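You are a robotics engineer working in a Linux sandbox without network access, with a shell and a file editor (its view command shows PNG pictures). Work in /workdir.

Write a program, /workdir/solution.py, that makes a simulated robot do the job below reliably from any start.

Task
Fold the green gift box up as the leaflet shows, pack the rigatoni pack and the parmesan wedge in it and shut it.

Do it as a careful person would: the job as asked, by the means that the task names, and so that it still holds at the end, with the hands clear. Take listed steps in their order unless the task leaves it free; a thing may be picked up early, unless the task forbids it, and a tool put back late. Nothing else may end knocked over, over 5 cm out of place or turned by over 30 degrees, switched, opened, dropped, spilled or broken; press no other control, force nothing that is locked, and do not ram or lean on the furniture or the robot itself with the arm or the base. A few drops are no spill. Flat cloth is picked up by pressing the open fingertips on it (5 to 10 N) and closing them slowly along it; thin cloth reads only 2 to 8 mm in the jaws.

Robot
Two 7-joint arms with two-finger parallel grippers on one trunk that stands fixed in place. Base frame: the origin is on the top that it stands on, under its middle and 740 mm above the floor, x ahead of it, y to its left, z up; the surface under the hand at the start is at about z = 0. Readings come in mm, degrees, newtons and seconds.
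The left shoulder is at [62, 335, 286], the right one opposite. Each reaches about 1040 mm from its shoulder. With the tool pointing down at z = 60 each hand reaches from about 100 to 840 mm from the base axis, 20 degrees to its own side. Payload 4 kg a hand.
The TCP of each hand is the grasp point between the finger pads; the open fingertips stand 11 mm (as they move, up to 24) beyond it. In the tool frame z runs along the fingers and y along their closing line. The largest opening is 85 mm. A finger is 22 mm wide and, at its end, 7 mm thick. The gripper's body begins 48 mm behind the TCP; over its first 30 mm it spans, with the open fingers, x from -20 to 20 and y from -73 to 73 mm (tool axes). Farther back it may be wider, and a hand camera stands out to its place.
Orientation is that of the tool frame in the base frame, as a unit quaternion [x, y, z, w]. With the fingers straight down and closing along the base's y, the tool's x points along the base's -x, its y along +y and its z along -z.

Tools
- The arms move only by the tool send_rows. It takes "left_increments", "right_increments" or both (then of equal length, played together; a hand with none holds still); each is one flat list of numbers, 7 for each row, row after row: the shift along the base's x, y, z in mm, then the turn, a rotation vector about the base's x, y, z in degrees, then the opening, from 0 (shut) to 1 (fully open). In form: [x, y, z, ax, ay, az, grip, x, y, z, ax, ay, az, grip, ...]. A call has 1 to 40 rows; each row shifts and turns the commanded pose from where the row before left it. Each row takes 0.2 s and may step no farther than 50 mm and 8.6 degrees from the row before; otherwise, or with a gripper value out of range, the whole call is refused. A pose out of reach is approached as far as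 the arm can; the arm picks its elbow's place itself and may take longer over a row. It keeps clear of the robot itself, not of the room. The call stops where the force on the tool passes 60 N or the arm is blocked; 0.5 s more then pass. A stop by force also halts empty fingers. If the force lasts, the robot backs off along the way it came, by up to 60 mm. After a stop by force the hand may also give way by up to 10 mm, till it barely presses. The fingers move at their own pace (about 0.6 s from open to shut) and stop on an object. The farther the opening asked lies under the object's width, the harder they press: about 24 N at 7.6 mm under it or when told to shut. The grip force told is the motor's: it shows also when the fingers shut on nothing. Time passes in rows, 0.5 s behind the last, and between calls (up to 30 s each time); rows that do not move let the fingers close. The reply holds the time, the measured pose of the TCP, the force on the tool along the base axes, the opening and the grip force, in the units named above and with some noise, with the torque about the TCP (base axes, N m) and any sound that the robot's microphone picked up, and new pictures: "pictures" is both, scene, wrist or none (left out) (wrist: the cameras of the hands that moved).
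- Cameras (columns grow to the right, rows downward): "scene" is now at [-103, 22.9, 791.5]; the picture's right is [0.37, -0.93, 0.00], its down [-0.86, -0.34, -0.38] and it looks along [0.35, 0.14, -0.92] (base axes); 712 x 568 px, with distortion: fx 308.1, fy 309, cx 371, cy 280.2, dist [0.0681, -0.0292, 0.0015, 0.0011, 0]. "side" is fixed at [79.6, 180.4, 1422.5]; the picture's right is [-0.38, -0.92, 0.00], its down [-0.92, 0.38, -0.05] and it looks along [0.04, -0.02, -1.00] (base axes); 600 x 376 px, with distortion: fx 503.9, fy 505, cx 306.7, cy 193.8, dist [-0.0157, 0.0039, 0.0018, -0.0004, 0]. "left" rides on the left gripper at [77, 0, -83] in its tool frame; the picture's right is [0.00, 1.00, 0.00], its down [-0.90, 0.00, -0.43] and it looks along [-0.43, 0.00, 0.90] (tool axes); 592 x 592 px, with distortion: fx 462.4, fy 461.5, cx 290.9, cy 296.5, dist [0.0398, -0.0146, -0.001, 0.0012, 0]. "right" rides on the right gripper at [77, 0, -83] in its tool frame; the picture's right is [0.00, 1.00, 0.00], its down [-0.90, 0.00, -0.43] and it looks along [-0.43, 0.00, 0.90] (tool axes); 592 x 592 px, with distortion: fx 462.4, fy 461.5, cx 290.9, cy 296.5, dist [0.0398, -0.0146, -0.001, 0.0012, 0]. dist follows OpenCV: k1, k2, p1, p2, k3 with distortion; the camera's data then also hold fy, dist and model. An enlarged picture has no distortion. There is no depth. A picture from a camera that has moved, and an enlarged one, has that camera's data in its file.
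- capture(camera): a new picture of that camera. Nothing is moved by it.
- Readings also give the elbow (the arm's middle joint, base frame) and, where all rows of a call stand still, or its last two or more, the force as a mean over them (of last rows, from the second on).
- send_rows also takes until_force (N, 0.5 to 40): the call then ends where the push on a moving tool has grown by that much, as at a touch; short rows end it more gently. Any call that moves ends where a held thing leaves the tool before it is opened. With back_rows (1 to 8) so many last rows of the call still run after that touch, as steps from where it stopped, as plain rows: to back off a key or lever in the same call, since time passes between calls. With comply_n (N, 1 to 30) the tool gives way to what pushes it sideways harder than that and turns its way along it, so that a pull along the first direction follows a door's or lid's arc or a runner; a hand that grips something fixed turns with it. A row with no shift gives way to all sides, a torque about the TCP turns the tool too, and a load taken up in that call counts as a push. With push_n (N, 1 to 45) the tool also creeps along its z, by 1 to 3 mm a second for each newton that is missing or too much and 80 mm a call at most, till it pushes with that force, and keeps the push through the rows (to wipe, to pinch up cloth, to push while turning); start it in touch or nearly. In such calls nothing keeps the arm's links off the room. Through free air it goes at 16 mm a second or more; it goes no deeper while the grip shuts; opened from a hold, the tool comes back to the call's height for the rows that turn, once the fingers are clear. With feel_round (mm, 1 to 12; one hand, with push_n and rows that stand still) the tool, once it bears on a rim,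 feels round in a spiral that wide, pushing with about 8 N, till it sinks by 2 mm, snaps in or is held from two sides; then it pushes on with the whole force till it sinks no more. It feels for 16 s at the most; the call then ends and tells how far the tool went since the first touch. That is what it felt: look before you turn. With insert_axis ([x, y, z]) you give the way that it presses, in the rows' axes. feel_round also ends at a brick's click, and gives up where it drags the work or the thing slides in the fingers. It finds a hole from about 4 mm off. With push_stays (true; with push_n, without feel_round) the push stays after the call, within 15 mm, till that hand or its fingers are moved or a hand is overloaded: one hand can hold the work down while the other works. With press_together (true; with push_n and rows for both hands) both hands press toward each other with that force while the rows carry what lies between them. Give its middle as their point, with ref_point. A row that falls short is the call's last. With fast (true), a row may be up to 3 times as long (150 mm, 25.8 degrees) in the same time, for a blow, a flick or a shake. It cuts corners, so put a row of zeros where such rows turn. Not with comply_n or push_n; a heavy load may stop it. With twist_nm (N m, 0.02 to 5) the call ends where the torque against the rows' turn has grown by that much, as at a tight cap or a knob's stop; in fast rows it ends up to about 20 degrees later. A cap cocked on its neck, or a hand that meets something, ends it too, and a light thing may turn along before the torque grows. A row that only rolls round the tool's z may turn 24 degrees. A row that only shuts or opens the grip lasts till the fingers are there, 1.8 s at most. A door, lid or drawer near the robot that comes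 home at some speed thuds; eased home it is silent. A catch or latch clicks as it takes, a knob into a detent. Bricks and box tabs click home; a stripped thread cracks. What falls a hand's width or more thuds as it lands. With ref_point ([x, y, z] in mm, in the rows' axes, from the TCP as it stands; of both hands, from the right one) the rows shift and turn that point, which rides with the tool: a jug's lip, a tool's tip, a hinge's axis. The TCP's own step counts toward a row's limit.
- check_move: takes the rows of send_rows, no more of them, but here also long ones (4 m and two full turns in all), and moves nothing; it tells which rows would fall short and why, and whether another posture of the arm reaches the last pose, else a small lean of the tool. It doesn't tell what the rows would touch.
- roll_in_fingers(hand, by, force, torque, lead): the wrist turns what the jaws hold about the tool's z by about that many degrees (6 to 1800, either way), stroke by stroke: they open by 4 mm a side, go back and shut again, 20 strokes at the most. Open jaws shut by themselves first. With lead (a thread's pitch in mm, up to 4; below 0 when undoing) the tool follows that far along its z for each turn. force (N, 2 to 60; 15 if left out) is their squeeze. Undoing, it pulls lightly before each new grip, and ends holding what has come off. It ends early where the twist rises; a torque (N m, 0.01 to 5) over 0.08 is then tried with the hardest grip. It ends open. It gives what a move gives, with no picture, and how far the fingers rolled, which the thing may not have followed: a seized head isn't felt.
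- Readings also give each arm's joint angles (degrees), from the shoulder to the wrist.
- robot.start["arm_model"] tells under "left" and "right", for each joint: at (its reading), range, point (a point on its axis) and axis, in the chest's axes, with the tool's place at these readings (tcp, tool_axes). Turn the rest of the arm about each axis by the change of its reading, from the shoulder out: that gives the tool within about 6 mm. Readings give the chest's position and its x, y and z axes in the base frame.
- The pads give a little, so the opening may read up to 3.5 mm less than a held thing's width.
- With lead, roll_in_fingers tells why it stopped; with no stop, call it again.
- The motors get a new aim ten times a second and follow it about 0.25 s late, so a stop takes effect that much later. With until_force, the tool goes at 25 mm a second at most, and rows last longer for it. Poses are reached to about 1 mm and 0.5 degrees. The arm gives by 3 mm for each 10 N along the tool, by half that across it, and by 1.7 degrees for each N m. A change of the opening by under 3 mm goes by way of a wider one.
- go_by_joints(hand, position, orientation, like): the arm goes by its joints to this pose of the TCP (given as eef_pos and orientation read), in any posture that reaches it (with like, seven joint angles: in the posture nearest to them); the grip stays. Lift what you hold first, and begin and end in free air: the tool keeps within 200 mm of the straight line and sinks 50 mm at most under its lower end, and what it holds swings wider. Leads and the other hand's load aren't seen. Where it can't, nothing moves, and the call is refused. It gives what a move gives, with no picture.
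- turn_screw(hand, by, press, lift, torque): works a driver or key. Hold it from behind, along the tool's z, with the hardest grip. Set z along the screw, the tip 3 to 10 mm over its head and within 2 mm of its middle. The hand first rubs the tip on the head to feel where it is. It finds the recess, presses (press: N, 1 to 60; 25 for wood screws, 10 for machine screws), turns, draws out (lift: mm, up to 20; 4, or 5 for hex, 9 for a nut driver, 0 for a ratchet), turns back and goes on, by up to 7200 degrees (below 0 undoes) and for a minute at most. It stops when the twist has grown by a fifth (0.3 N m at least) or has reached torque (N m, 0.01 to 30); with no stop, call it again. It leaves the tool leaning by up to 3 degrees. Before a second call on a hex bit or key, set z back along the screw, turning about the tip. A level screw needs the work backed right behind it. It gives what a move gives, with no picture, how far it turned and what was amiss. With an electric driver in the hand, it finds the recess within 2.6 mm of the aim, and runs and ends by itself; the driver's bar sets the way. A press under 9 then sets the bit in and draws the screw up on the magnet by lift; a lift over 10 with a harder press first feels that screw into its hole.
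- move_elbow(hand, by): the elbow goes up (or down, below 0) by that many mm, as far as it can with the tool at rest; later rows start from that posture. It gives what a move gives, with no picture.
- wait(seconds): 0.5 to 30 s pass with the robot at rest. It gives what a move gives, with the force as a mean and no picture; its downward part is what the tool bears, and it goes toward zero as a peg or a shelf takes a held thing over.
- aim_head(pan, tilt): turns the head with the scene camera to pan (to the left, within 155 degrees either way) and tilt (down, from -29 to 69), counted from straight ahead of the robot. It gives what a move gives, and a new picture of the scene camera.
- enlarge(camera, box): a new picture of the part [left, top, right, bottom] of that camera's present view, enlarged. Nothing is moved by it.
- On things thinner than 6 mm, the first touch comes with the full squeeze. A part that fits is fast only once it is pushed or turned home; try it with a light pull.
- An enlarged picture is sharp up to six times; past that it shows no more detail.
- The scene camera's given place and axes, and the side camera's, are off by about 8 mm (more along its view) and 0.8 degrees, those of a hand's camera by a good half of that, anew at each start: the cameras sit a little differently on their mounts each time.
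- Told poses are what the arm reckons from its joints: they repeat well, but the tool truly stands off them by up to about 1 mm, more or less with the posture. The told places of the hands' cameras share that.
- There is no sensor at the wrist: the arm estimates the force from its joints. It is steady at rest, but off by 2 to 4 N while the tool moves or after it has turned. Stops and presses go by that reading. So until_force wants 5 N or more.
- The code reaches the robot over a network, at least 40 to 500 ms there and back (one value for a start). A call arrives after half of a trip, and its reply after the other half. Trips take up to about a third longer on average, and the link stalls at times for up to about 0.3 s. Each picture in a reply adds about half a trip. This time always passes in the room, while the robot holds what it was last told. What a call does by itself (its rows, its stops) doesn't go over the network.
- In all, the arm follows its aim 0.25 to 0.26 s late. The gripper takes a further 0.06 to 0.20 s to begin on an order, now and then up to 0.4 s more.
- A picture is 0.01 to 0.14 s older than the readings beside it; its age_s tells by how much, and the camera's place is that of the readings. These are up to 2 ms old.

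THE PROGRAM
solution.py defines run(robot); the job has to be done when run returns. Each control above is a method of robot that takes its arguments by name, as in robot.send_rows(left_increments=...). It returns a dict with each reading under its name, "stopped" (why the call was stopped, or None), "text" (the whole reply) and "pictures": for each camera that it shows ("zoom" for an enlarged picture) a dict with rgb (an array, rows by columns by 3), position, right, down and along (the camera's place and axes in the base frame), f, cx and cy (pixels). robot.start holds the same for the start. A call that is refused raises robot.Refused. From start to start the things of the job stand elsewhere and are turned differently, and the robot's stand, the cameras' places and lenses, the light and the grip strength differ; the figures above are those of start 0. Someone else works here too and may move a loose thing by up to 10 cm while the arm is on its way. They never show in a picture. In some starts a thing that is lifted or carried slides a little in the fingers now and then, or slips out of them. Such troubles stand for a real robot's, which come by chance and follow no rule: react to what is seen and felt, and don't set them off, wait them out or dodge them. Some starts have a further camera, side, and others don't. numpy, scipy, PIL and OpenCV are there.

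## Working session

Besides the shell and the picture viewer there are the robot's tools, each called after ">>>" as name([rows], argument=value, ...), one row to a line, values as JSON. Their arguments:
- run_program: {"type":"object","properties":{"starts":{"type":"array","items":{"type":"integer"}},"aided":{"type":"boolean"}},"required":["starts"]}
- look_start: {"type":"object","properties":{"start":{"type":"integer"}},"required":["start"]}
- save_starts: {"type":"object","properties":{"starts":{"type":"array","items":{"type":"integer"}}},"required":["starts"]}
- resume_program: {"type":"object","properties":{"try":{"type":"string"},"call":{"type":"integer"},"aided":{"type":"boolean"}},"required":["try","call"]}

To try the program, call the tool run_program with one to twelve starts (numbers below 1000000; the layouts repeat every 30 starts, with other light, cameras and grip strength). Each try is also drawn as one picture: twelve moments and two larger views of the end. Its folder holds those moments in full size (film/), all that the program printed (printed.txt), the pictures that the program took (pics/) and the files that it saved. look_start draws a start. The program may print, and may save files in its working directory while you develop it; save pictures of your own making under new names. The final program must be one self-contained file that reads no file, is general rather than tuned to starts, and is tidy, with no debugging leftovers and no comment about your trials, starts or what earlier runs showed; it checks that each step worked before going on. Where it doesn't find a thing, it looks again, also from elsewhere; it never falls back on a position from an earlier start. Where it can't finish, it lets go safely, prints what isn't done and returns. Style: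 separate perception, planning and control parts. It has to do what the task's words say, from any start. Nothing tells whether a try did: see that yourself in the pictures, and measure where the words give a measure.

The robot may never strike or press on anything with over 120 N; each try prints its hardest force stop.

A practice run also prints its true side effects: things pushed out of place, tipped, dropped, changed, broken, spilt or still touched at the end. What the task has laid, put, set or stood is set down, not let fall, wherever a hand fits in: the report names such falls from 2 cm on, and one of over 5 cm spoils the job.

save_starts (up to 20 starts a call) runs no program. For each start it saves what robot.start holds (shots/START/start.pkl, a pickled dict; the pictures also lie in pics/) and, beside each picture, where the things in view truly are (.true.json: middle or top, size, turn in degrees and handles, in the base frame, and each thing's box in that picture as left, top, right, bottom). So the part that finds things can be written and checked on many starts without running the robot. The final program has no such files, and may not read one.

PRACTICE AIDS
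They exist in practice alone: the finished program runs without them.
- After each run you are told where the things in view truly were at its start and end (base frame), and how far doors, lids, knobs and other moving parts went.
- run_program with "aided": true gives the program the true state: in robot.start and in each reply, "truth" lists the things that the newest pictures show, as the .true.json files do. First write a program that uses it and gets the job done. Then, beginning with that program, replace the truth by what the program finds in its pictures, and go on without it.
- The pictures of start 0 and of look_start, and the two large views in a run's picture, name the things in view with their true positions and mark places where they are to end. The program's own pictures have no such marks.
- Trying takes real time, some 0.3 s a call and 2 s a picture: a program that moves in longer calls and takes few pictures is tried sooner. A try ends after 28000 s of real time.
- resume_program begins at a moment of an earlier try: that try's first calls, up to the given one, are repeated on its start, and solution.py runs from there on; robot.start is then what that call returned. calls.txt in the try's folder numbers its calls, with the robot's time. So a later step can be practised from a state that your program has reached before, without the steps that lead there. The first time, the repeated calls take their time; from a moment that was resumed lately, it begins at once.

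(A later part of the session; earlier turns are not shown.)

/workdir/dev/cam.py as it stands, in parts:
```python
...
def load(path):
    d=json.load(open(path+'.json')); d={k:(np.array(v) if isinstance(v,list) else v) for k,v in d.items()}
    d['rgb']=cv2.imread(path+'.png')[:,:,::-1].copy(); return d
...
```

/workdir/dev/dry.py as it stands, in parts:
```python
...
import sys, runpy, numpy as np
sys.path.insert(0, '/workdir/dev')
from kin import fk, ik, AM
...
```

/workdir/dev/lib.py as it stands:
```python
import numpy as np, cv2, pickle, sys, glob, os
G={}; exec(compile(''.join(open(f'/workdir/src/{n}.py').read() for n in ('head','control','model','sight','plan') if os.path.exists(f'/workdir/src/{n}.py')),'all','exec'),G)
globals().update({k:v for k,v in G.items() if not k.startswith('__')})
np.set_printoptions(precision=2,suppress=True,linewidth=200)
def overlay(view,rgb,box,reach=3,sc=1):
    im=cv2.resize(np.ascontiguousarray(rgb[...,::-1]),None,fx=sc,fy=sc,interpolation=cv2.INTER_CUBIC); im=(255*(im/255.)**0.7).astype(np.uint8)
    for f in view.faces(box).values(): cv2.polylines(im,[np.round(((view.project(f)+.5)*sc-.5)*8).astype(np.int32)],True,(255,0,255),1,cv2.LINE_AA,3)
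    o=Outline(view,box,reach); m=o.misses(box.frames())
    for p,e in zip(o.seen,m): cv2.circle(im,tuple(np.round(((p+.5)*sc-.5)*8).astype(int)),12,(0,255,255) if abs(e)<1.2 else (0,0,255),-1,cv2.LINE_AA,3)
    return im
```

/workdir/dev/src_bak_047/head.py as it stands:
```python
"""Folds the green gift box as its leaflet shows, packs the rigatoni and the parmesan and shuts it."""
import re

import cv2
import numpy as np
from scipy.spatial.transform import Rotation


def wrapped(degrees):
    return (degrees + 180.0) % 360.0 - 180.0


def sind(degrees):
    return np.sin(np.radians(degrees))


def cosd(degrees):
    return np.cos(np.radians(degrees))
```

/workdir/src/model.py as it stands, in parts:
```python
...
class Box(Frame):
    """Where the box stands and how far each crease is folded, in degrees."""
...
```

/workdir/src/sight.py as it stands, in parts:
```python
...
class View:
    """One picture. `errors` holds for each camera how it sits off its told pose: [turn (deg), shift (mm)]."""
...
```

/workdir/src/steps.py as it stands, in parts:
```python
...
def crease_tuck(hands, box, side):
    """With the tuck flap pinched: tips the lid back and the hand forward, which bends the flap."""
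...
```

```bash
cd /workdir; cut -c1-230 runs/050_start14/log.txt | awk '/== 3/,0' | grep -v "^(1\|^1[345]\|^let go\|^again\|^open\|^down\|^ear 152\|^20\|^80" | sed '/^hold\|^astride\|^I free/s/ q=\[[^]]*\]//; s/,t0//; s/ t=[0-9]*//'; tail -5 runs/050_start21/log.txt | cut -c1-200
```

```text
== 3 slide the blank to the middle call 46
  LOOK 1 call 49 true 101.9 166.5 -35.7 err -4.9 8.3 -0.7 share 0.79
dragged [-11.9 -99.3] |r e=[0.1 5.9 5.4] F=[-1  5 13] w=51.2 q=[ 47  33 -13 139  40  10 -98] | 95.8,90.0,-38.7 
  LOOK 2 call 60 true 96.1 89.1 -38.7 err -5.9 7.3 -0.7 share 0.94
  CALIB err -0.9 0.7 -0.1 [-0.5  0.2  0.5  8.6 -1.9  2.2] [ 0.3  0.2  0.   0.2  1.7 -7.5] [-0.3 -0.3  0.1  0.8 -0.9 -5.1]
  FOOT 402 true 410 y 81 yaw 7
== 4 fold the back wall call 76
hold |l e=[ 0.7  1.  15. ] F=[-4  3 41] w=0.0 | 96.1,89.0,-38.7 
tuck table 0.2 felt 57.1 held True |r e=[ 3.9 -3.4  1.2] F=[13 -9  1] w=85.2 | 96.3,89.1,-38.7 T32
tuck up |r e=[-0.9 -0.2  0.2] F=[ 4 -2  0] w=15.1 | 96.3,89.1,-38.7 T57
pinched |l e=[ 0.8  0.9 15. ] F=[-5  3 41] w=0.0 |r e=[ 0.4 -0.8  0.1] F=[ 3 -2  1] w=2.7 | 96.4,89.0,-38.7 T90
  LOOK 3 call 96 true 147.8 -83.6 -0.1 err -0.7 -0.2 -0.1 share 0.84
up |r e=[ 1.7 -1.   2.9] F=[ 6 -6  5] w=3.2 | 145.8,-84.3,-0.4 B71 L12 T6
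deep |r e=[-0.3 -0.  -0.6] F=[ 0 -1 -1] w=3.6 | 147.0,-84.5,-0.1 B71 L15 T6
held |r e=[-0.4  1.7  6.6] F=[-1 -1 15] w=3.2 | 140.1,-83.0,-1.9 B148 L-43 lEb-28 rEb-28
carried |r e=[0.3 0.4 0.6] F=[ 3 -2  1] w=2.7 | 303.7,-56.3,0.1,t2 B92 L-16 T1 lEb-13 rEb-13
  LOOK 4 call 113 true 303.0 -56.3 0.1 err 0.0 -0.4 -0.4 share 0.88 B 88/85 L -26/-18 T 9/7
== 5 fold the front wall call 113
hold |l e=[ 0.   0.1 15.5] F=[-7  8 36] w=0.0 | 303.1,-56.2,-0.1 B85 L-18 T7
front table 0.1 felt 61.5 held True |r e=[-4.9 -2.  -0.3] F=[-6 -4  0] w=85.2 | 305.3,-57.0,0.9 F29
held |r e=[-0.4 -0.5  4.6] F=[ 2 -3 13] w=14.8 | 307.0,-58.0,1.2 F147 lEf-29 rEf-29
  LOOK 5 call 135 true 306.1 -55.8 1.4 err -0.3 -0.2 -0.3 share 0.97 F 84/88 B 84/84 L -21/-19
== 6 fold the left ears call 135
hold |r e=[ 0.4 -0.1 11.3] F=[ 2 -6 31] w=85.7 | 306.0,-55.9,1.4 F88 B83 lEf-14 rEf-14
  LOOK 6 call 141 true 306.0 -55.9 1.4 err 0.1 -0.2 -0.2 share 0.67
ear free |l e=[ 0.3 -0.5 -0.3] F=[-1  1  1] w=0.0 | 306.1,-55.6,1.3 F81 lEf87
ear free |l e=[-0.2 -0.6 -0.9] F=[-1  1  1] w=0.0 | 306.1,-55.6,1.3 B78 lEb88
  LOOK 7 call 154 true 306.1 -55.8 1.4 err -0.2 -0.1 -0.3 share 0.96 F 82/81 B 79/78 L -22/-19
== 7 fold the right ears call 154
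  LOOK 8 call 162 true 300.2 55.9 0.4 err -0.2 0.7 -0.4 share 0.92 F 83/81 B 79/78 L -23/-20
hold |l e=[-0.1 -0.7 12.6] F=[-4  4 38] w=85.7 | 299.8,55.9,0.1 F88
  LOOK 9 call 168 true 299.8 55.9 0.1 err 0.4 0.5 -0.2 share 0.72
ear free |r e=[-0.   0.5  0.9] F=[ 5 -2  0] w=0.0 | 300.0,56.0,0.0 F81 rEf87
ear free |r e=[ 0.4 -0.6  0.2] F=[ 4 -3  0] w=0.0 | 304.0,61.0,2.3 B78 rEb79
pulled |r e=[-3.8  2.9  4.5] F=[-4  0 10] w=3.2 | 303.9,60.6,2.3 F93
pulled |r e=[0.4 4.2 0. ] F=[8 3 1] w=3.2 | 303.0,59.4,1.9 F88 B92 rEb91
  LOOK 10 call 188 true 302.9 59.3 1.8 err 0.1 0.4 -0.3 share 0.90 F 119/88 B 86/85 L -22/-20
== 8 roll the right wall call 188
hold |l e=[ 1.  -0.3 13. ] F=[-6  2 38] w=24.0 | 303.0,59.1,1.9 B85 L-20 rEb79
  LOOK 11 call 194 true 303.0 59.1 1.9 err 0.2 0.4 -0.4 share 0.77
inner table -0.2 felt 64.8 held True |r e=[-0.1 -3.8  0.5] F=[ 4 -9  0] w=10.4 | 303.0,59.1,1.9 rS16 rI16
I free |r e=[ 0.4 -0.7  0.2] F=[ 2  0 -1] w=10.4 | 302.9,59.1,1.8 rS5 rI24
over |r e=[ 0.1 -0.1  0.2] F=[ 6 -4  2] w=46.1 | 303.1,58.9,1.8 B81 rEf90 rEb90 rO90 rS19 rI62
astride |r e=[-3.9 -1.6  1.1] F=[-2 -8  3] w=10.9 | 304.8,58.5,0.3 rS56 rI121
press 7 |r e=[-1.3 -0.3  6.8] F=[ -1 -10  21] w=10.4 | 304.0,59.9,0.7 rS66 rI113
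press 3 |r e=[-1.3 -0.4 10. ] F=[-2 -9 31] w=10.4 | 304.0,60.0,0.7 rS71 rI109
press -1 |r e=[-1.2 -0.3 13.5] F=[ -2 -10  38] w=10.4 | 304.0,60.0,0.7 rS75 rI104
press -4 |r e=[-1.5 -0.2 15.7] F=[ -2 -11  43] w=10.4 | 304.0,60.0,0.7 rS80 rI100 ['heard: click, click']
  LOOK 12 call 214 true 304.0 60.0 0.8 err -1.0 0.2 -0.5 share 0.85 F 71/88 B 83/83 L -22/-20
== 9 roll the left wall call 214
  LOOK 13 call 222 true 300.0 -60.0 0.0 err -0.4 -1.0 -0.0 share 0.98 F 86/90 B 84/83 L -23/-21
hold |r e=[ 0.6 -0.1 12.8] F=[-2 -4 35] w=10.0 | 300.0,-60.1,0.0 B83 rS75 rI104
  LOOK 14 call 228 true 300.0 -60.1 0.0 err -0.0 -1.0 0.1 share 0.78
inner table 0.9 felt 64.2 held True |l e=[-0.6  3.3  0.5] F=[-2  7 -1] w=9.2 | 300.0,-60.1,0.0 lS17 lI16
I free |l e=[-0.1  0.5 -0.4] F=[0 0 0] w=9.2 | 299.9,-60.1,0.0 lS8 lI21
over |l e=[1.  0.8 0.6] F=[-1  2  3] w=46.8 | 300.3,-60.0,0.3 lEf90 lO90 lS26 lI57
astride |l e=[-1.   0.4  1.2] F=[-2  4  5] w=11.2 | 302.0,-58.6,1.3 lEb90 lS56 lI121
press 7 |l e=[1.2 1.1 7.8] F=[-2  7 20] w=9.5 | 302.0,-58.6,1.3 lS80 lI100 ['heard: click, click']
  LOOK 15 call 245 true 302.0 -58.8 1.3 err -0.4 -0.4 -0.3 share 0.84 F 85/90 B 84/83 L -23/-21
== 10 pack the rigatoni pack call 245
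  LOOK 16 call 253 true 300.4 0.6 0.3 err 0.1 -0.3 -0.3 share 0.97 F 79/90 B 84/83 L -22/-21
  FOOD rigatoni pack ('left', 'scene', 'right') [322.8 350.4   0.9] (array([0.8, 2.4]), 1)
  FOOD rigatoni pack ['left'] [320.6 349.6   0.5] (array([-1.4,  1.6]), 1)
  FOOD rigatoni pack ['left'] [319.5 349.8   1.3] (array([-2.5,  1.8]), 1)
grip rigatoni pack |l e=[ 0.1 -0.3  3.9] F=[-1  0  0] w=54.4 q=[  0  30   6 141 -18  10  22] | 300.4,0.6,0.3 lS77 lI102
carried |l e=[-0.7  0.1  4.1] F=[0 0 0] w=54.4 q=[ 60  32  39 138 -51  25 -67] | 300.1,0.7,0.2 
  LOOK 17 call 268 true 300.1 0.7 0.2 err 0.3 -0.3 -0.2 share 0.97
in |l e=[-0.   0.5  3.2] F=[1 0 2] w=54.4 q=[  84   41   46  114  -43   43 -103] | 300.3,0.6,0.4 
  LOOK 18 call 275 true 300.4 0.6 0.3 err -0.1 -0.3 -0.3 share 0.97 L -21/-21
== 11 pack the parmesan wedge call 275
  FOOD parmesan wedge ('right', 'scene', 'left') [ 320.4 -356.9  159.9] (array([-11.1,   0.1]), 0)
  FOOD parmesan wedge ['right'] [ 320.3 -356.5  159.6] (array([-10.9,  -0.2]), 0)
  FOOD parmesan wedge ['right'] [ 319.7 -356.9  159.6] (array([-10.5,   0.3]), 0)
grip parmesan wedge |r e=[0.4 0.5 1.4] F=[ 0 -2  1] w=35.2 q=[ -2  30   5 141 -18   9   4] | 300.4,0.6,0.3 
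carried |r e=[0.9 0.5 0.7] F=[ 2 -2  0] w=35.2 q=[ 55  31  32 137 -46  22 -72] | 300.0,0.5,0.6 
  LOOK 19 call 288 true 300.0 0.5 0.6 err 0.4 -0.1 -0.6 share 0.97
in |r e=[0.5 0.4 0.6] F=[0 1 0] w=35.2 q=[  81   39   41  113  -38   42 -107] | 300.3,0.6,0.4 
  LOOK 20 call 295 true 300.4 0.6 0.3 err -0.6 -0.4 -0.3 share 0.97 L -22/-21
== 12 fold the right wing call 295
upright |l e=[2.7 0.6 3.4] F=[2 0 6] w=2.7 q=[  43   19    3  105   -7   52 -126] | 289.0,2.0,0.0 B90 L-12 T12
  LOOK 21 call 302 true 289.0 2.0 0.0 err -0.6 -0.3 0.1 share 0.70
162 |l e=[1.2 1.  2.3] F=[0 1 5] w=2.7 |r e=[ 0.5 -0.5 -0.4] F=[ 0 -2 -1] w=0.0 | 285.2,1.3,1.0 T14 rW146
wing free |l e=[ 0.8 -0.1  2.4] F=[2 0 5] w=2.7 |r e=[ 0.7 -0.6  0.2] F=[2 0 1] w=0.0 | 286.0,1.0,1.0 rW87
  LOOK 22 call 310 true 285.6 0.6 0.3 err -1.0 -0.3 0.0 share 0.89 L -16/-15 T 11/15
== 13 fold the left wing call 310
upright |r e=[2.3 0.  5.7] F=[ 4 -1  9] w=3.2 q=[  36   17   -8  107   -3   51 -132] | 276.9,0.2,0.8 L-7 T6
  LOOK 23 call 317 true 276.9 0.2 0.8 err -0.6 -0.5 -0.8 share 0.68
162 |l e=[-0.3 -0.2 -0.6] F=[-2  2  1] w=0.0 |r e=[2.7 0.3 5.4] F=[ 3 -2  8] w=3.2 | 276.6,0.4,0.9 lW151
wing free |l e=[ 0.4 -0.3 -0.2] F=[0 2 0] w=0.0 |r e=[2.5 0.5 5.4] F=[ 4 -1  8] w=2.7 | 276.0,0.5,0.6 lW90
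  LOOK 24 call 325 true 276.0 0.6 0.6 err -0.3 -0.1 -0.1 share 0.90 L -13/-7 T -2/8
== 14 shut the lid call 325
  LOOK 25 call 333 true 299.4 -0.4 0.3 err -0.0 -0.3 -0.2 share 0.89 F 79/90 B 96/91 L -23/-7
wall top |l e=[ 1.4  0.  13.8] F=[-4  4 33] w=72.1 q=[ 20  25 -13 136 -38  14 -86] | 299.1,-0.4,0.2 L-16 T8
  LOOK 26 call 338 true 299.1 -0.4 0.2 err -0.4 -0.6 -0.0 share 0.80 L -16/-16
upright |r e=[2.4 0.3 5. ] F=[ 2 -2  9] w=2.7 q=[ 36  18  -7 106  -3  52  49] | 299.8,-0.6,0.5 L-2 T1
crease (-22, -25) |l e=[ 1.9 -0.3 13.8] F=[-4  5 38] w=72.4 |r e=[-0.2  0.6  0.8] F=[-3  0  2] w=3.2 | 300.0,-0.6,0.6 L-26 T49
crease (-46, -55) |l e=[ 1.9 -0.4 13.8] F=[-4  5 37] w=72.4 |r e=[ 0.9 -0.2  2.4] F=[-1 -3  6] w=3.6 | 299.8,-0.7,0.4 L-48 T103
creased |r e=[-0.1 -0.5 -0.1] F=[-1  0  0] w=63.9 q=[146  37 105 131 -26  29  62] | 299.9,-1.0,-0.0 L-20 T52
  LOOK 27 call 348 true 299.9 -1.0 -0.0 err -0.9 -0.5 -0.2 share 0.87 L -31/-20 T 74/52
hook (10, 6) |l e=[ 1.9 -0.6 13.8] F=[-3  3 36] w=72.4 |r e=[ 0.1 -0.1  0.4] F=[ 3  0 -2] w=85.2 | 299.9,-1.0,-0.0 L9 T54
hook (25, 14) |l e=[ 1.5 -0.6 13.7] F=[-5  4 36] w=72.4 |r e=[1.8 0.  0.9] F=[4 0 0] w=85.2 | 299.8,-1.0,-0.1 L22 T41
hook (40, 22) |l e=[ 1.9 -0.7 13.7] F=[-4  3 35] w=72.4 |r e=[ 0.6 -0.5  0.9] F=[5 0 1] w=85.2 | 299.8,-1.0,-0.1 L37 T42
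corner (43, 52, 18, 42, 8) |r e=[0.1 0.2 0.6] F=[0 1 2] w=59.2 | 299.8,-1.0,-0.1 L40 T44
FAILED Trouble('right hand out of reach, approached as far as the arm can: row 4 (row 4: joint 1 at its end (1 is at the shoulder); short by 3.0 mm and 3.0 degrees)')
carried t=55 |r e=[-0.9  0.4  0.9] F=[ 0 -2 -3] w=34.8 q=[-22  30 -21 138  37  17 -53] | 151.4,155.7,30.6,t0 
  FOOD parmesan wedge ('right', 'scene', 'left') [ 332.4 -348.1  160.6] (array([-9.5, -7.4]), 0)
== 3 slide the blank to the middle call 35
  LOOK 1 call 38 true 151.6 155.8 30.7 err -15.1 0.8 -0.3 share 0.89
FAILED Trouble('right hand out of reach, approached as far as the arm can: row 15 (row 15: the arm would meet the other arm; short by 24.0 mm and 0.0 degrees)')
```

```bash
cd /workdir
grep "ear 152" runs/050_start14/log.txt | cut -c1-120
cat >> dev/lib.py <<'E'
def load_look(run,i):
    d=pickle.load(open(f'/workdir/runs/{run}/look{i:02d}.pkl','rb')); c,p=d['pictures'][0]; p['rgb']=cv2.imdecode(p['jpg'],1)
    d['rgb']=p['rgb']; d['view']=View(c,p,d['errors']); d['T']=Box(*d['true']); d['G']=Box(*d['guess']); return d
def tiles(ims,cols,out='/tmp/m.png',w=440):
    ims=[cv2.resize(i,(w,int(w*.9)),interpolation=cv2.INTER_AREA) for i in ims]; ims+=[ims[0]*0]*(-len(ims)%cols)
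    cv2.imwrite(out,np.vstack([np.hstack(ims[i:i+cols]) for i in range(0,len(ims),cols)]))
E
python - <<'E'
import sys; sys.path.insert(0,'/workdir/dev')
from lib import *
ims=[]
for i in (5,7,10,12,18,20,24,27):
    d=load_look('050_start14',i); print(d['rgb'].shape,end='')
    im=(255*(d['rgb'][...,::-1]/255.)**.7).astype(np.uint8); im[d['view'].brown>0.04]=(0,0,255); cv2.putText(im,str(i),(5,30),0,1,(255,0,0),2); ims.append(im)
tiles(ims,4)
E
```

```text
ear 152 t=327 |l e=[0.4 0.  0.3] F=[0 4 1] w=0.0 | 306.1,-56.0,1.3,t0 lEf148
ear 152 t=346 |l e=[ 0.4 -0.9 -0.2] F=[-1  3  2] w=0.0 | 306.1,-55.6,1.3,t0 lEb148
ear 152 t=395 |r e=[-0.3  0.9  0.7] F=[ 7 -4  0] w=0.0 | 299.9,56.0,0.1,t0 rEf147
ear 152 t=415 |r e=[-0.   0.   0.2] F=[ 4 -4  1] w=0.0 | 304.0,61.0,2.3,t0 B85 rEb135
(571, 712, 3)(571, 712, 3)(571, 712, 3)(571, 712, 3)(571, 712, 3)(571, 712, 3)(571, 712, 3)(571, 712, 3)
```

View /tmp/m.png

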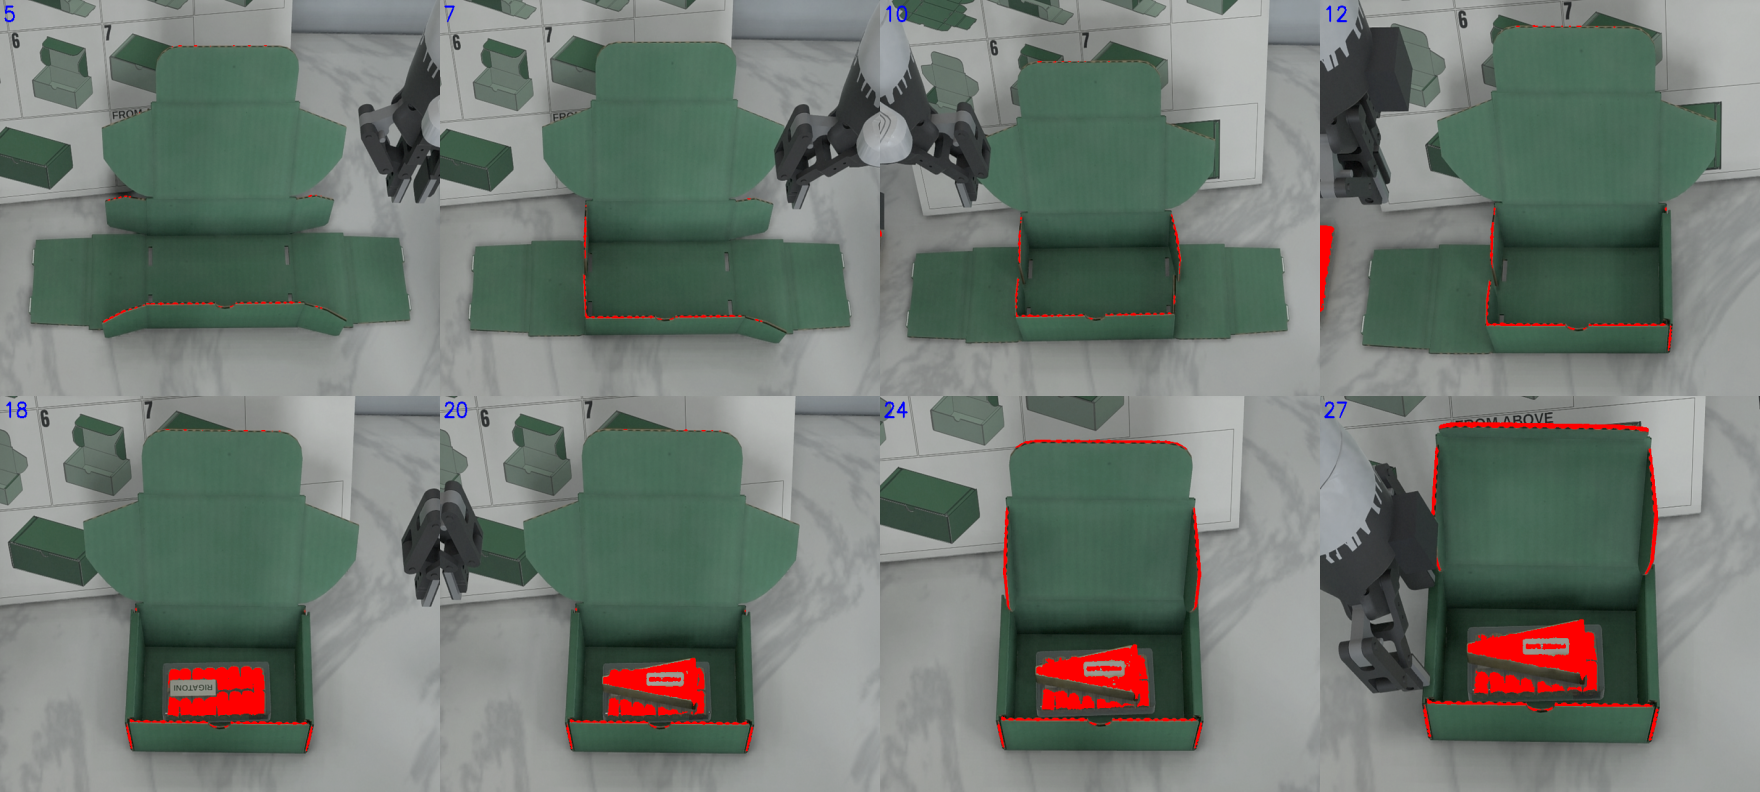

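```bash
cd /workdir; ls; wc -l src/*.py dev/*.py
```

```text
dev
pics
runs
shots
solution.py
src
start0
  177 src/control.py
   22 src/head.py
  205 src/job.py
  123 src/model.py
  154 src/plan.py
  284 src/sight.py
  364 src/steps.py
   14 dev/cam.py
   49 dev/cloud.py
  105 dev/dry.py
   14 dev/geo.py
   32 dev/kin.py
   13 dev/layouts.py
   16 dev/lib.py
   14 dev/mont.py
   14 dev/overview.py
   15 dev/t1.py
   12 dev/t2.py
    7 dev/t3.py
  116 dev/truth.py
  100 dev/xlib.py
 1850 total
```

```bash
cd /workdir; cat src/head.py src/control.py src/model.py
```

```text
"""Folds the green gift box as its leaflet shows, packs the rigatoni and the parmesan and shuts it."""
import re
from collections import namedtuple
from itertools import product

import cv2
import numpy as np
from scipy.ndimage import map_coordinates
from scipy.optimize import least_squares
from scipy.spatial.transform import Rotation


def wrapped(degrees):
    return (degrees + 180.0) % 360.0 - 180.0


def sind(degrees):
    return np.sin(np.radians(degrees))


def cosd(degrees):
    return np.cos(np.radians(degrees))
# ---------------------------------------------------------------------------------------------
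# Control: hand poses, rows, touch
# ---------------------------------------------------------------------------------------------
# A hand pose is the vector [x, y, z, lean_x, lean_y, facing, gap]: the middle between the ends of
# the fingers, the degrees by which the wrist leans toward +x and +y, the heading of the hand's
# camera (counted on without wrapping, so that the wrist never turns through its stop) and the
# opening in mm.
LEFT, RIGHT = 1, -1
HAND = {LEFT: "left", RIGHT: "right"}
FULL_GAP = 85.0
HALF_PAD = 11.0
WRIST_TO_TIP = 333.0


class Trouble(Exception):
    """A step that did not work out."""


def shoulder(side):
    return np.array([62.0, side * 335.0, 286.0])


def finger_reach(gap):
    """How far the ends of the fingers stand beyond the TCP."""
    return np.sqrt(57.15 ** 2 - (gap / 2 - 5.3) ** 2) - 33.2


def tool_axes(pose):
    lean = Rotation.from_rotvec([-pose[4], pose[3], 0.0], degrees=True)
    return (lean * Rotation.from_euler("z", pose[5], degrees=True)).as_matrix() @ np.diag([1.0, -1.0, -1.0])


def tcp_of(pose):
    return pose[:3] - tool_axes(pose)[:, 2] * finger_reach(pose[6])


def hand_pose(x, y, z, lean_x=0.0, lean_y=0.0, facing=0.0, gap=0.0):
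    return np.array([x, y, z, lean_x, lean_y, facing, gap], float)


def shifted(pose, x=0.0, y=0.0, z=0.0):
    return pose + hand_pose(x, y, z)


def at_height(pose, z):
    return shifted(pose, z=z - pose[2])


def with_gap(pose, gap):
    return np.append(pose[:6], gap)


def withdrawn(pose, by):
    """The pose drawn back along the fingers."""
    return shifted(pose, *(-by * tool_axes(pose)[:, 2]))


def opened(pose, gap):
    """The pose with another opening and the wrist where it was."""
    return withdrawn(with_gap(pose, gap), finger_reach(pose[6]) - finger_reach(gap))


def wrist_of(pose):
    return withdrawn(pose, WRIST_TO_TIP)[:3]


def azimuth(side, pose):
    """The heading from the shoulder to the wrist. The last joint stands at its difference to the facing."""
    x, y = (wrist_of(pose) - shoulder(side))[:2]
    return np.degrees(np.arctan2(y, x))


class Hands:
    """Moves both hands along lists of poses and keeps track of what they were last told."""

    def __init__(self, robot):
        self.robot = robot
        self.reply = robot.start
        self.clicks = 0
        self.aim = {side: self.measured(side, self._facing_by_joints(side)) for side in HAND}

    def _facing_by_joints(self, side):
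        x, y = self.read(side, "eef_pos")[:2] - shoulder(side)[:2]
        return np.degrees(np.arctan2(y, x)) - side * self.read(side, "joint angles")[6]

    def read(self, side, name):
        return np.array(self.reply[f"{HAND[side]}_{name}"], float)

    def force(self, side):
        return self.read(side, "contact_force")

    def width(self, side):
        return float(self.read(side, "grip_width"))

    def elbow_astray(self, side):
        return np.abs(self.read(side, "joint angles")[[2, 4]]).max() > 20.0

    def give(self, side):
        """How far the fingers stand off their aim, which tells what pushes on them."""
        return (self.measured(side) - self.aim[side])[:3]

    def measured(self, side, facing_near=None):
        axes = Rotation.from_quat(self.read(side, "orientation")).as_matrix()
        gap = float(np.clip(self.read(side, "grip_width"), 0.0, FULL_GAP))
        back = -axes[:, 2]
        lean = back[:2] / max(np.hypot(*back[:2]), 1e-9) * np.degrees(np.arccos(np.clip(back[2], -1, 1)))
        camera = Rotation.from_rotvec([lean[1], -lean[0], 0.0], degrees=True).apply(axes[:, 0])
        near = self.aim[side][5] if facing_near is None else facing_near
        facing = near + wrapped(np.degrees(np.arctan2(camera[1], camera[0])) - near)
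        return hand_pose(*(self.read(side, "eef_pos") + axes[:, 2] * finger_reach(gap)), *lean, facing, gap)

    def move(self, paths, step=45.0, turn=8.0, carrying=False, **options):
        """Plays the paths {side: pose or list of poses} together, pose by pose."""
        todo = self._subdivided(paths, step, turn)
        while len(next(iter(todo.values()))):
            rows = {f"{HAND[side]}_increments": self._rows([self.aim[side], *line[:40]]) for side, line in todo.items()}
            self.reply = self.robot.send_rows(**rows, **options)
            lines = self.reply["text"].splitlines()
            self.clicks += sum(line.count("click") for line in lines if line.startswith("heard"))
            self.aim |= {side: line[:40][-1] for side, line in todo.items()}
            stop = self.reply["stopped"]
            if not stop:
                todo = {side: line[40:] for side, line in todo.items()}
                self._check_reach(lines, todo)
                continue
            aims = {side: [aim] for side, aim in self.aim.items()}
            self.aim = {side: with_gap(self.measured(side), aim[6]) for side, aim in self.aim.items()}
            if carrying or "left the tool" not in stop:
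                raise Trouble(stop)
            row = int(re.search(r"row (\d+)", stop).group(1))
            todo = self._subdivided(aims | {side: line[row - 1:] for side, line in todo.items()}, step, turn)

    def _check_reach(self, lines, sides):
        for line in lines:
            if "out of reach" in line:
                self.aim |= {side: with_gap(self.measured(side), self.aim[side][6]) for side in sides}
                raise Trouble(line)

    def _subdivided(self, paths, step, turn):
        """The paths from the present aim on, with one pose for each row."""
        paths = {side: np.atleast_2d(path) for side, path in paths.items()}
        lines = {side: [self.aim[side]] for side in paths}
        for i in range(max(len(path) for path in paths.values())):
            legs = {side: (lines[side][-1], path[min(i, len(path) - 1)]) for side, path in paths.items()}
            count = max(self._rows_needed(a, b, step, turn) for a, b in legs.values())
            for side, (a, b) in legs.items():
                lines[side] += [a + (b - a) * k / count for k in range(1, count + 1)]
        return {side: line[1:] for side, line in lines.items()}

    @staticmethod
    def _rows_needed(a, b, step, turn):
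        angle = np.hypot(*(b - a)[3:5]) + abs(b[5] - a[5])
        way = np.linalg.norm((b - a)[:3]) + 0.42 * np.hypot(*(b - a)[3:5]) + 0.2 * abs(b[6] - a[6])
        return max(1, int(np.ceil(way / step - 1e-6)), int(np.ceil(angle / turn - 1e-6)))

    @staticmethod
    def _rows(poses):
        rows = []
        for a, b in zip(poses, poses[1:]):
            turn = Rotation.from_matrix(tool_axes(b) @ tool_axes(a).T).as_rotvec(degrees=True)
            rows += [*(tcp_of(b) - tcp_of(a)), *turn, np.clip(b[6] / FULL_GAP, 0.0, 1.0)]
        return [round(float(value), 4) for value in rows]

    def wait(self, seconds):
        self.reply = self.robot.wait(seconds=float(seconds))

    def go_by_joints(self, side, pose):
        """Goes through free air to the pose, into a posture with the elbow up and the wrist unwound."""
        pose = with_gap(pose, self.aim[side][6])
        heading = azimuth(side, pose)
        self.reply = self.robot.go_by_joints(
            hand=HAND[side], position=tcp_of(pose).tolist(),
            orientation=Rotation.from_matrix(tool_axes(pose)).as_quat().tolist(),
            like=[-side * heading, 8.0, 0.0, 127.0, 0.0, 45.0, side * (heading - pose[5])])
        self.aim[side] = pose


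# ---------------------------------------------------------------------------------------------
# The box: panels, creases and where they stand
# ---------------------------------------------------------------------------------------------
# Box frame: the origin lies under the middle of the floor, u points to the lid, v to the left.
CARD = 3.0
HALF_DEPTH, HALF_WIDTH = 54.2, 88.2
WALL, LID, TUCK = 63.0, 104.6, 57.5
LID_HINGE = HALF_DEPTH + WALL
TUCK_HINGE = LID_HINGE + LID
EAR_HINGE, EAR = 85.0, 49.5
WING_HINGE, WING = 77.0, 55.0
STRIP = 6.8
INNER_HINGE = HALF_WIDTH + WALL + STRIP
STRIP_MIDDLE = INNER_HINGE - STRIP / 2
INNER = 63.0


def _creases():
    """{panel: (parent, a point on its crease, the way the flat panel points from there)}"""
    creases = {"front": ("floor", (-HALF_DEPTH, 0.0), (-1.0, 0.0)),
               "back": ("floor", (HALF_DEPTH, 0.0), (1.0, 0.0)),
               "lid": ("back", (LID_HINGE, 0.0), (1.0, 0.0)),
               "tuck": ("lid", (TUCK_HINGE, 0.0), (1.0, 0.0))}
    for side, name in HAND.items():
        for panel, parent, v in (("front ear", "front", EAR_HINGE), ("back ear", "back", EAR_HINGE),
                                 ("wing", "lid", WING_HINGE), ("outer", "floor", HALF_WIDTH),
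                                 ("strip", f"{name} outer", HALF_WIDTH + WALL),
                                 ("inner", f"{name} strip", INNER_HINGE)):
            creases[f"{name} {panel}"] = (parent, (0.0, side * v), (0.0, float(side)))
    return creases


def _outlines():
    """{panel: corners of the flat panel}"""
    def both_sides(half):
        return half + [(u, -v) for u, v in reversed(half)]

    end = TUCK_HINGE + TUCK
    outlines = {"floor": both_sides([(-HALF_DEPTH, HALF_WIDTH), (HALF_DEPTH, HALF_WIDTH)]),
                "front": both_sides([(-LID_HINGE, EAR_HINGE), (-HALF_DEPTH, EAR_HINGE)]),
                "back": both_sides([(HALF_DEPTH, EAR_HINGE), (LID_HINGE, EAR_HINGE)]),
                "lid": both_sides([(LID_HINGE, WING_HINGE), (TUCK_HINGE, WING_HINGE)]),
                "tuck": both_sides([(TUCK_HINGE, 73.0)] + [(end - 20 + 20 * sind(a), 53 + 20 * cosd(a))
                                                          for a in (0, 30, 60, 90)])}
    ear = [(58.8, EAR_HINGE), (62.2, 135.0), (100.8, 135.0), (115.0, 109.5), (116.3, EAR_HINGE)]
    halves = {"back ear": ear, "front ear": [(-u, v) for u, v in ear],
              "wing": [(120.5, WING_HINGE), (122.0, 85.0), (126.0, 95.0), (132.5, 104.0), (141.5, 114.0),
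                       (152.5, 123.0), (166.5, 132.0), (197.8, 132.0), (217.2, WING_HINGE)],
              "outer": [(-56.5, HALF_WIDTH), (-56.5, HALF_WIDTH + WALL), (56.5, HALF_WIDTH + WALL), (56.5, HALF_WIDTH)],
              "strip": [(-56.5, HALF_WIDTH + WALL), (-52.5, INNER_HINGE), (52.5, INNER_HINGE), (56.5, HALF_WIDTH + WALL)],
              "inner": [(-52.3, INNER_HINGE), (-49.3, INNER_HINGE + INNER), (49.3, INNER_HINGE + INNER),
                        (52.3, INNER_HINGE)]}
    for side, name in HAND.items():
        outlines.update({f"{name} {panel}": [(u, side * v) for u, v in half] for panel, half in halves.items()})
    return {panel: np.array(corners) for panel, corners in outlines.items()}


CREASES = _creases()
OUTLINES = _outlines()


class Frame:
    """A place and a heading on the table."""

    def __init__(self, x, y, yaw):
        self.x, self.y, self.yaw = float(x), float(y), float(yaw)
        self.turn = np.array([[cosd(yaw), -sind(yaw)], [sind(yaw), cosd(yaw)]])

    def placed(self, points):
        return np.asarray(points) @ self.turn.T + [self.x, self.y]

    def local(self, points):
        return (np.asarray(points) - [self.x, self.y]) @ self.turn

    def distance(self, other):
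        return np.hypot(self.x - other.x, self.y - other.y)

    def pose(self, u, v, z, lean_u=0.0, lean_v=0.0, facing=0.0, gap=0.0):
        """A hand pose given in this frame."""
        return hand_pose(*self.placed([u, v]), z, *(self.turn @ [lean_u, lean_v]), facing + self.yaw, gap)


class Box(Frame):
    """Where the box stands and how far each crease is folded, in degrees."""

    def __init__(self, x, y, yaw, folds=None):
        super().__init__(x, y, yaw)
        self.folds = {panel: 0.0 for panel in CREASES} | (folds or {})

    def moved_to(self, x, y, yaw):
        return Box(x, y, yaw, self.folds)

    def folded(self, folds):
        return Box(self.x, self.y, self.yaw, self.folds | folds)

    def frames(self):
        """{panel: 4 x 4 matrix from the flat blank's coordinates to the base frame}"""
        floor = np.eye(4)
        floor[:2, :2], floor[:2, 3] = self.turn, (self.x, self.y)
        frames = {"floor": floor}
        for panel, (parent, point, way) in CREASES.items():
            turn = np.eye(4)
            turn[:3, :3] = cv2.Rodrigues(np.array([way[1], -way[0], 0.0]) * np.radians(self.folds[panel]))[0]
            pivot = np.array([*point, CARD / 2])
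            turn[:3, 3] = pivot - turn[:3, :3] @ pivot
            frames[panel] = frames[parent] @ turn
        return frames

    def spot(self, panel, u, v, z=CARD / 2):
        """Where a point of the flat blank is now, in the box frame."""
        return (self.moved_to(0.0, 0.0, 0.0).frames()[panel] @ [u, v, z, 1.0])[:3]


# What goes into the box, in the order of packing: its outline round its centre of area, whether it is
# pale, the height of the finger ends when they grip it, the least and the most that the grip then
# reads, and the height and opening at which the fingers let go of it between the walls.
Food = namedtuple("Food", "name outline pale grip_height widths packed_height packed_gap")
FOODS = (Food("rigatoni pack", ((-54, -26), (54, -26), (54, 26), (-54, 26)), False, 7.0, (44.0, 58.0), 23.0, 60.0),
         Food("parmesan wedge", ((-39, -24), (59, -5), (59, 5), (-39, 24)), True, 4.0, (22.0, 48.0), 27.0, 54.0))
FOOD_MIDDLE = 10.0
LEAFLET_LEAN = 27.0
```

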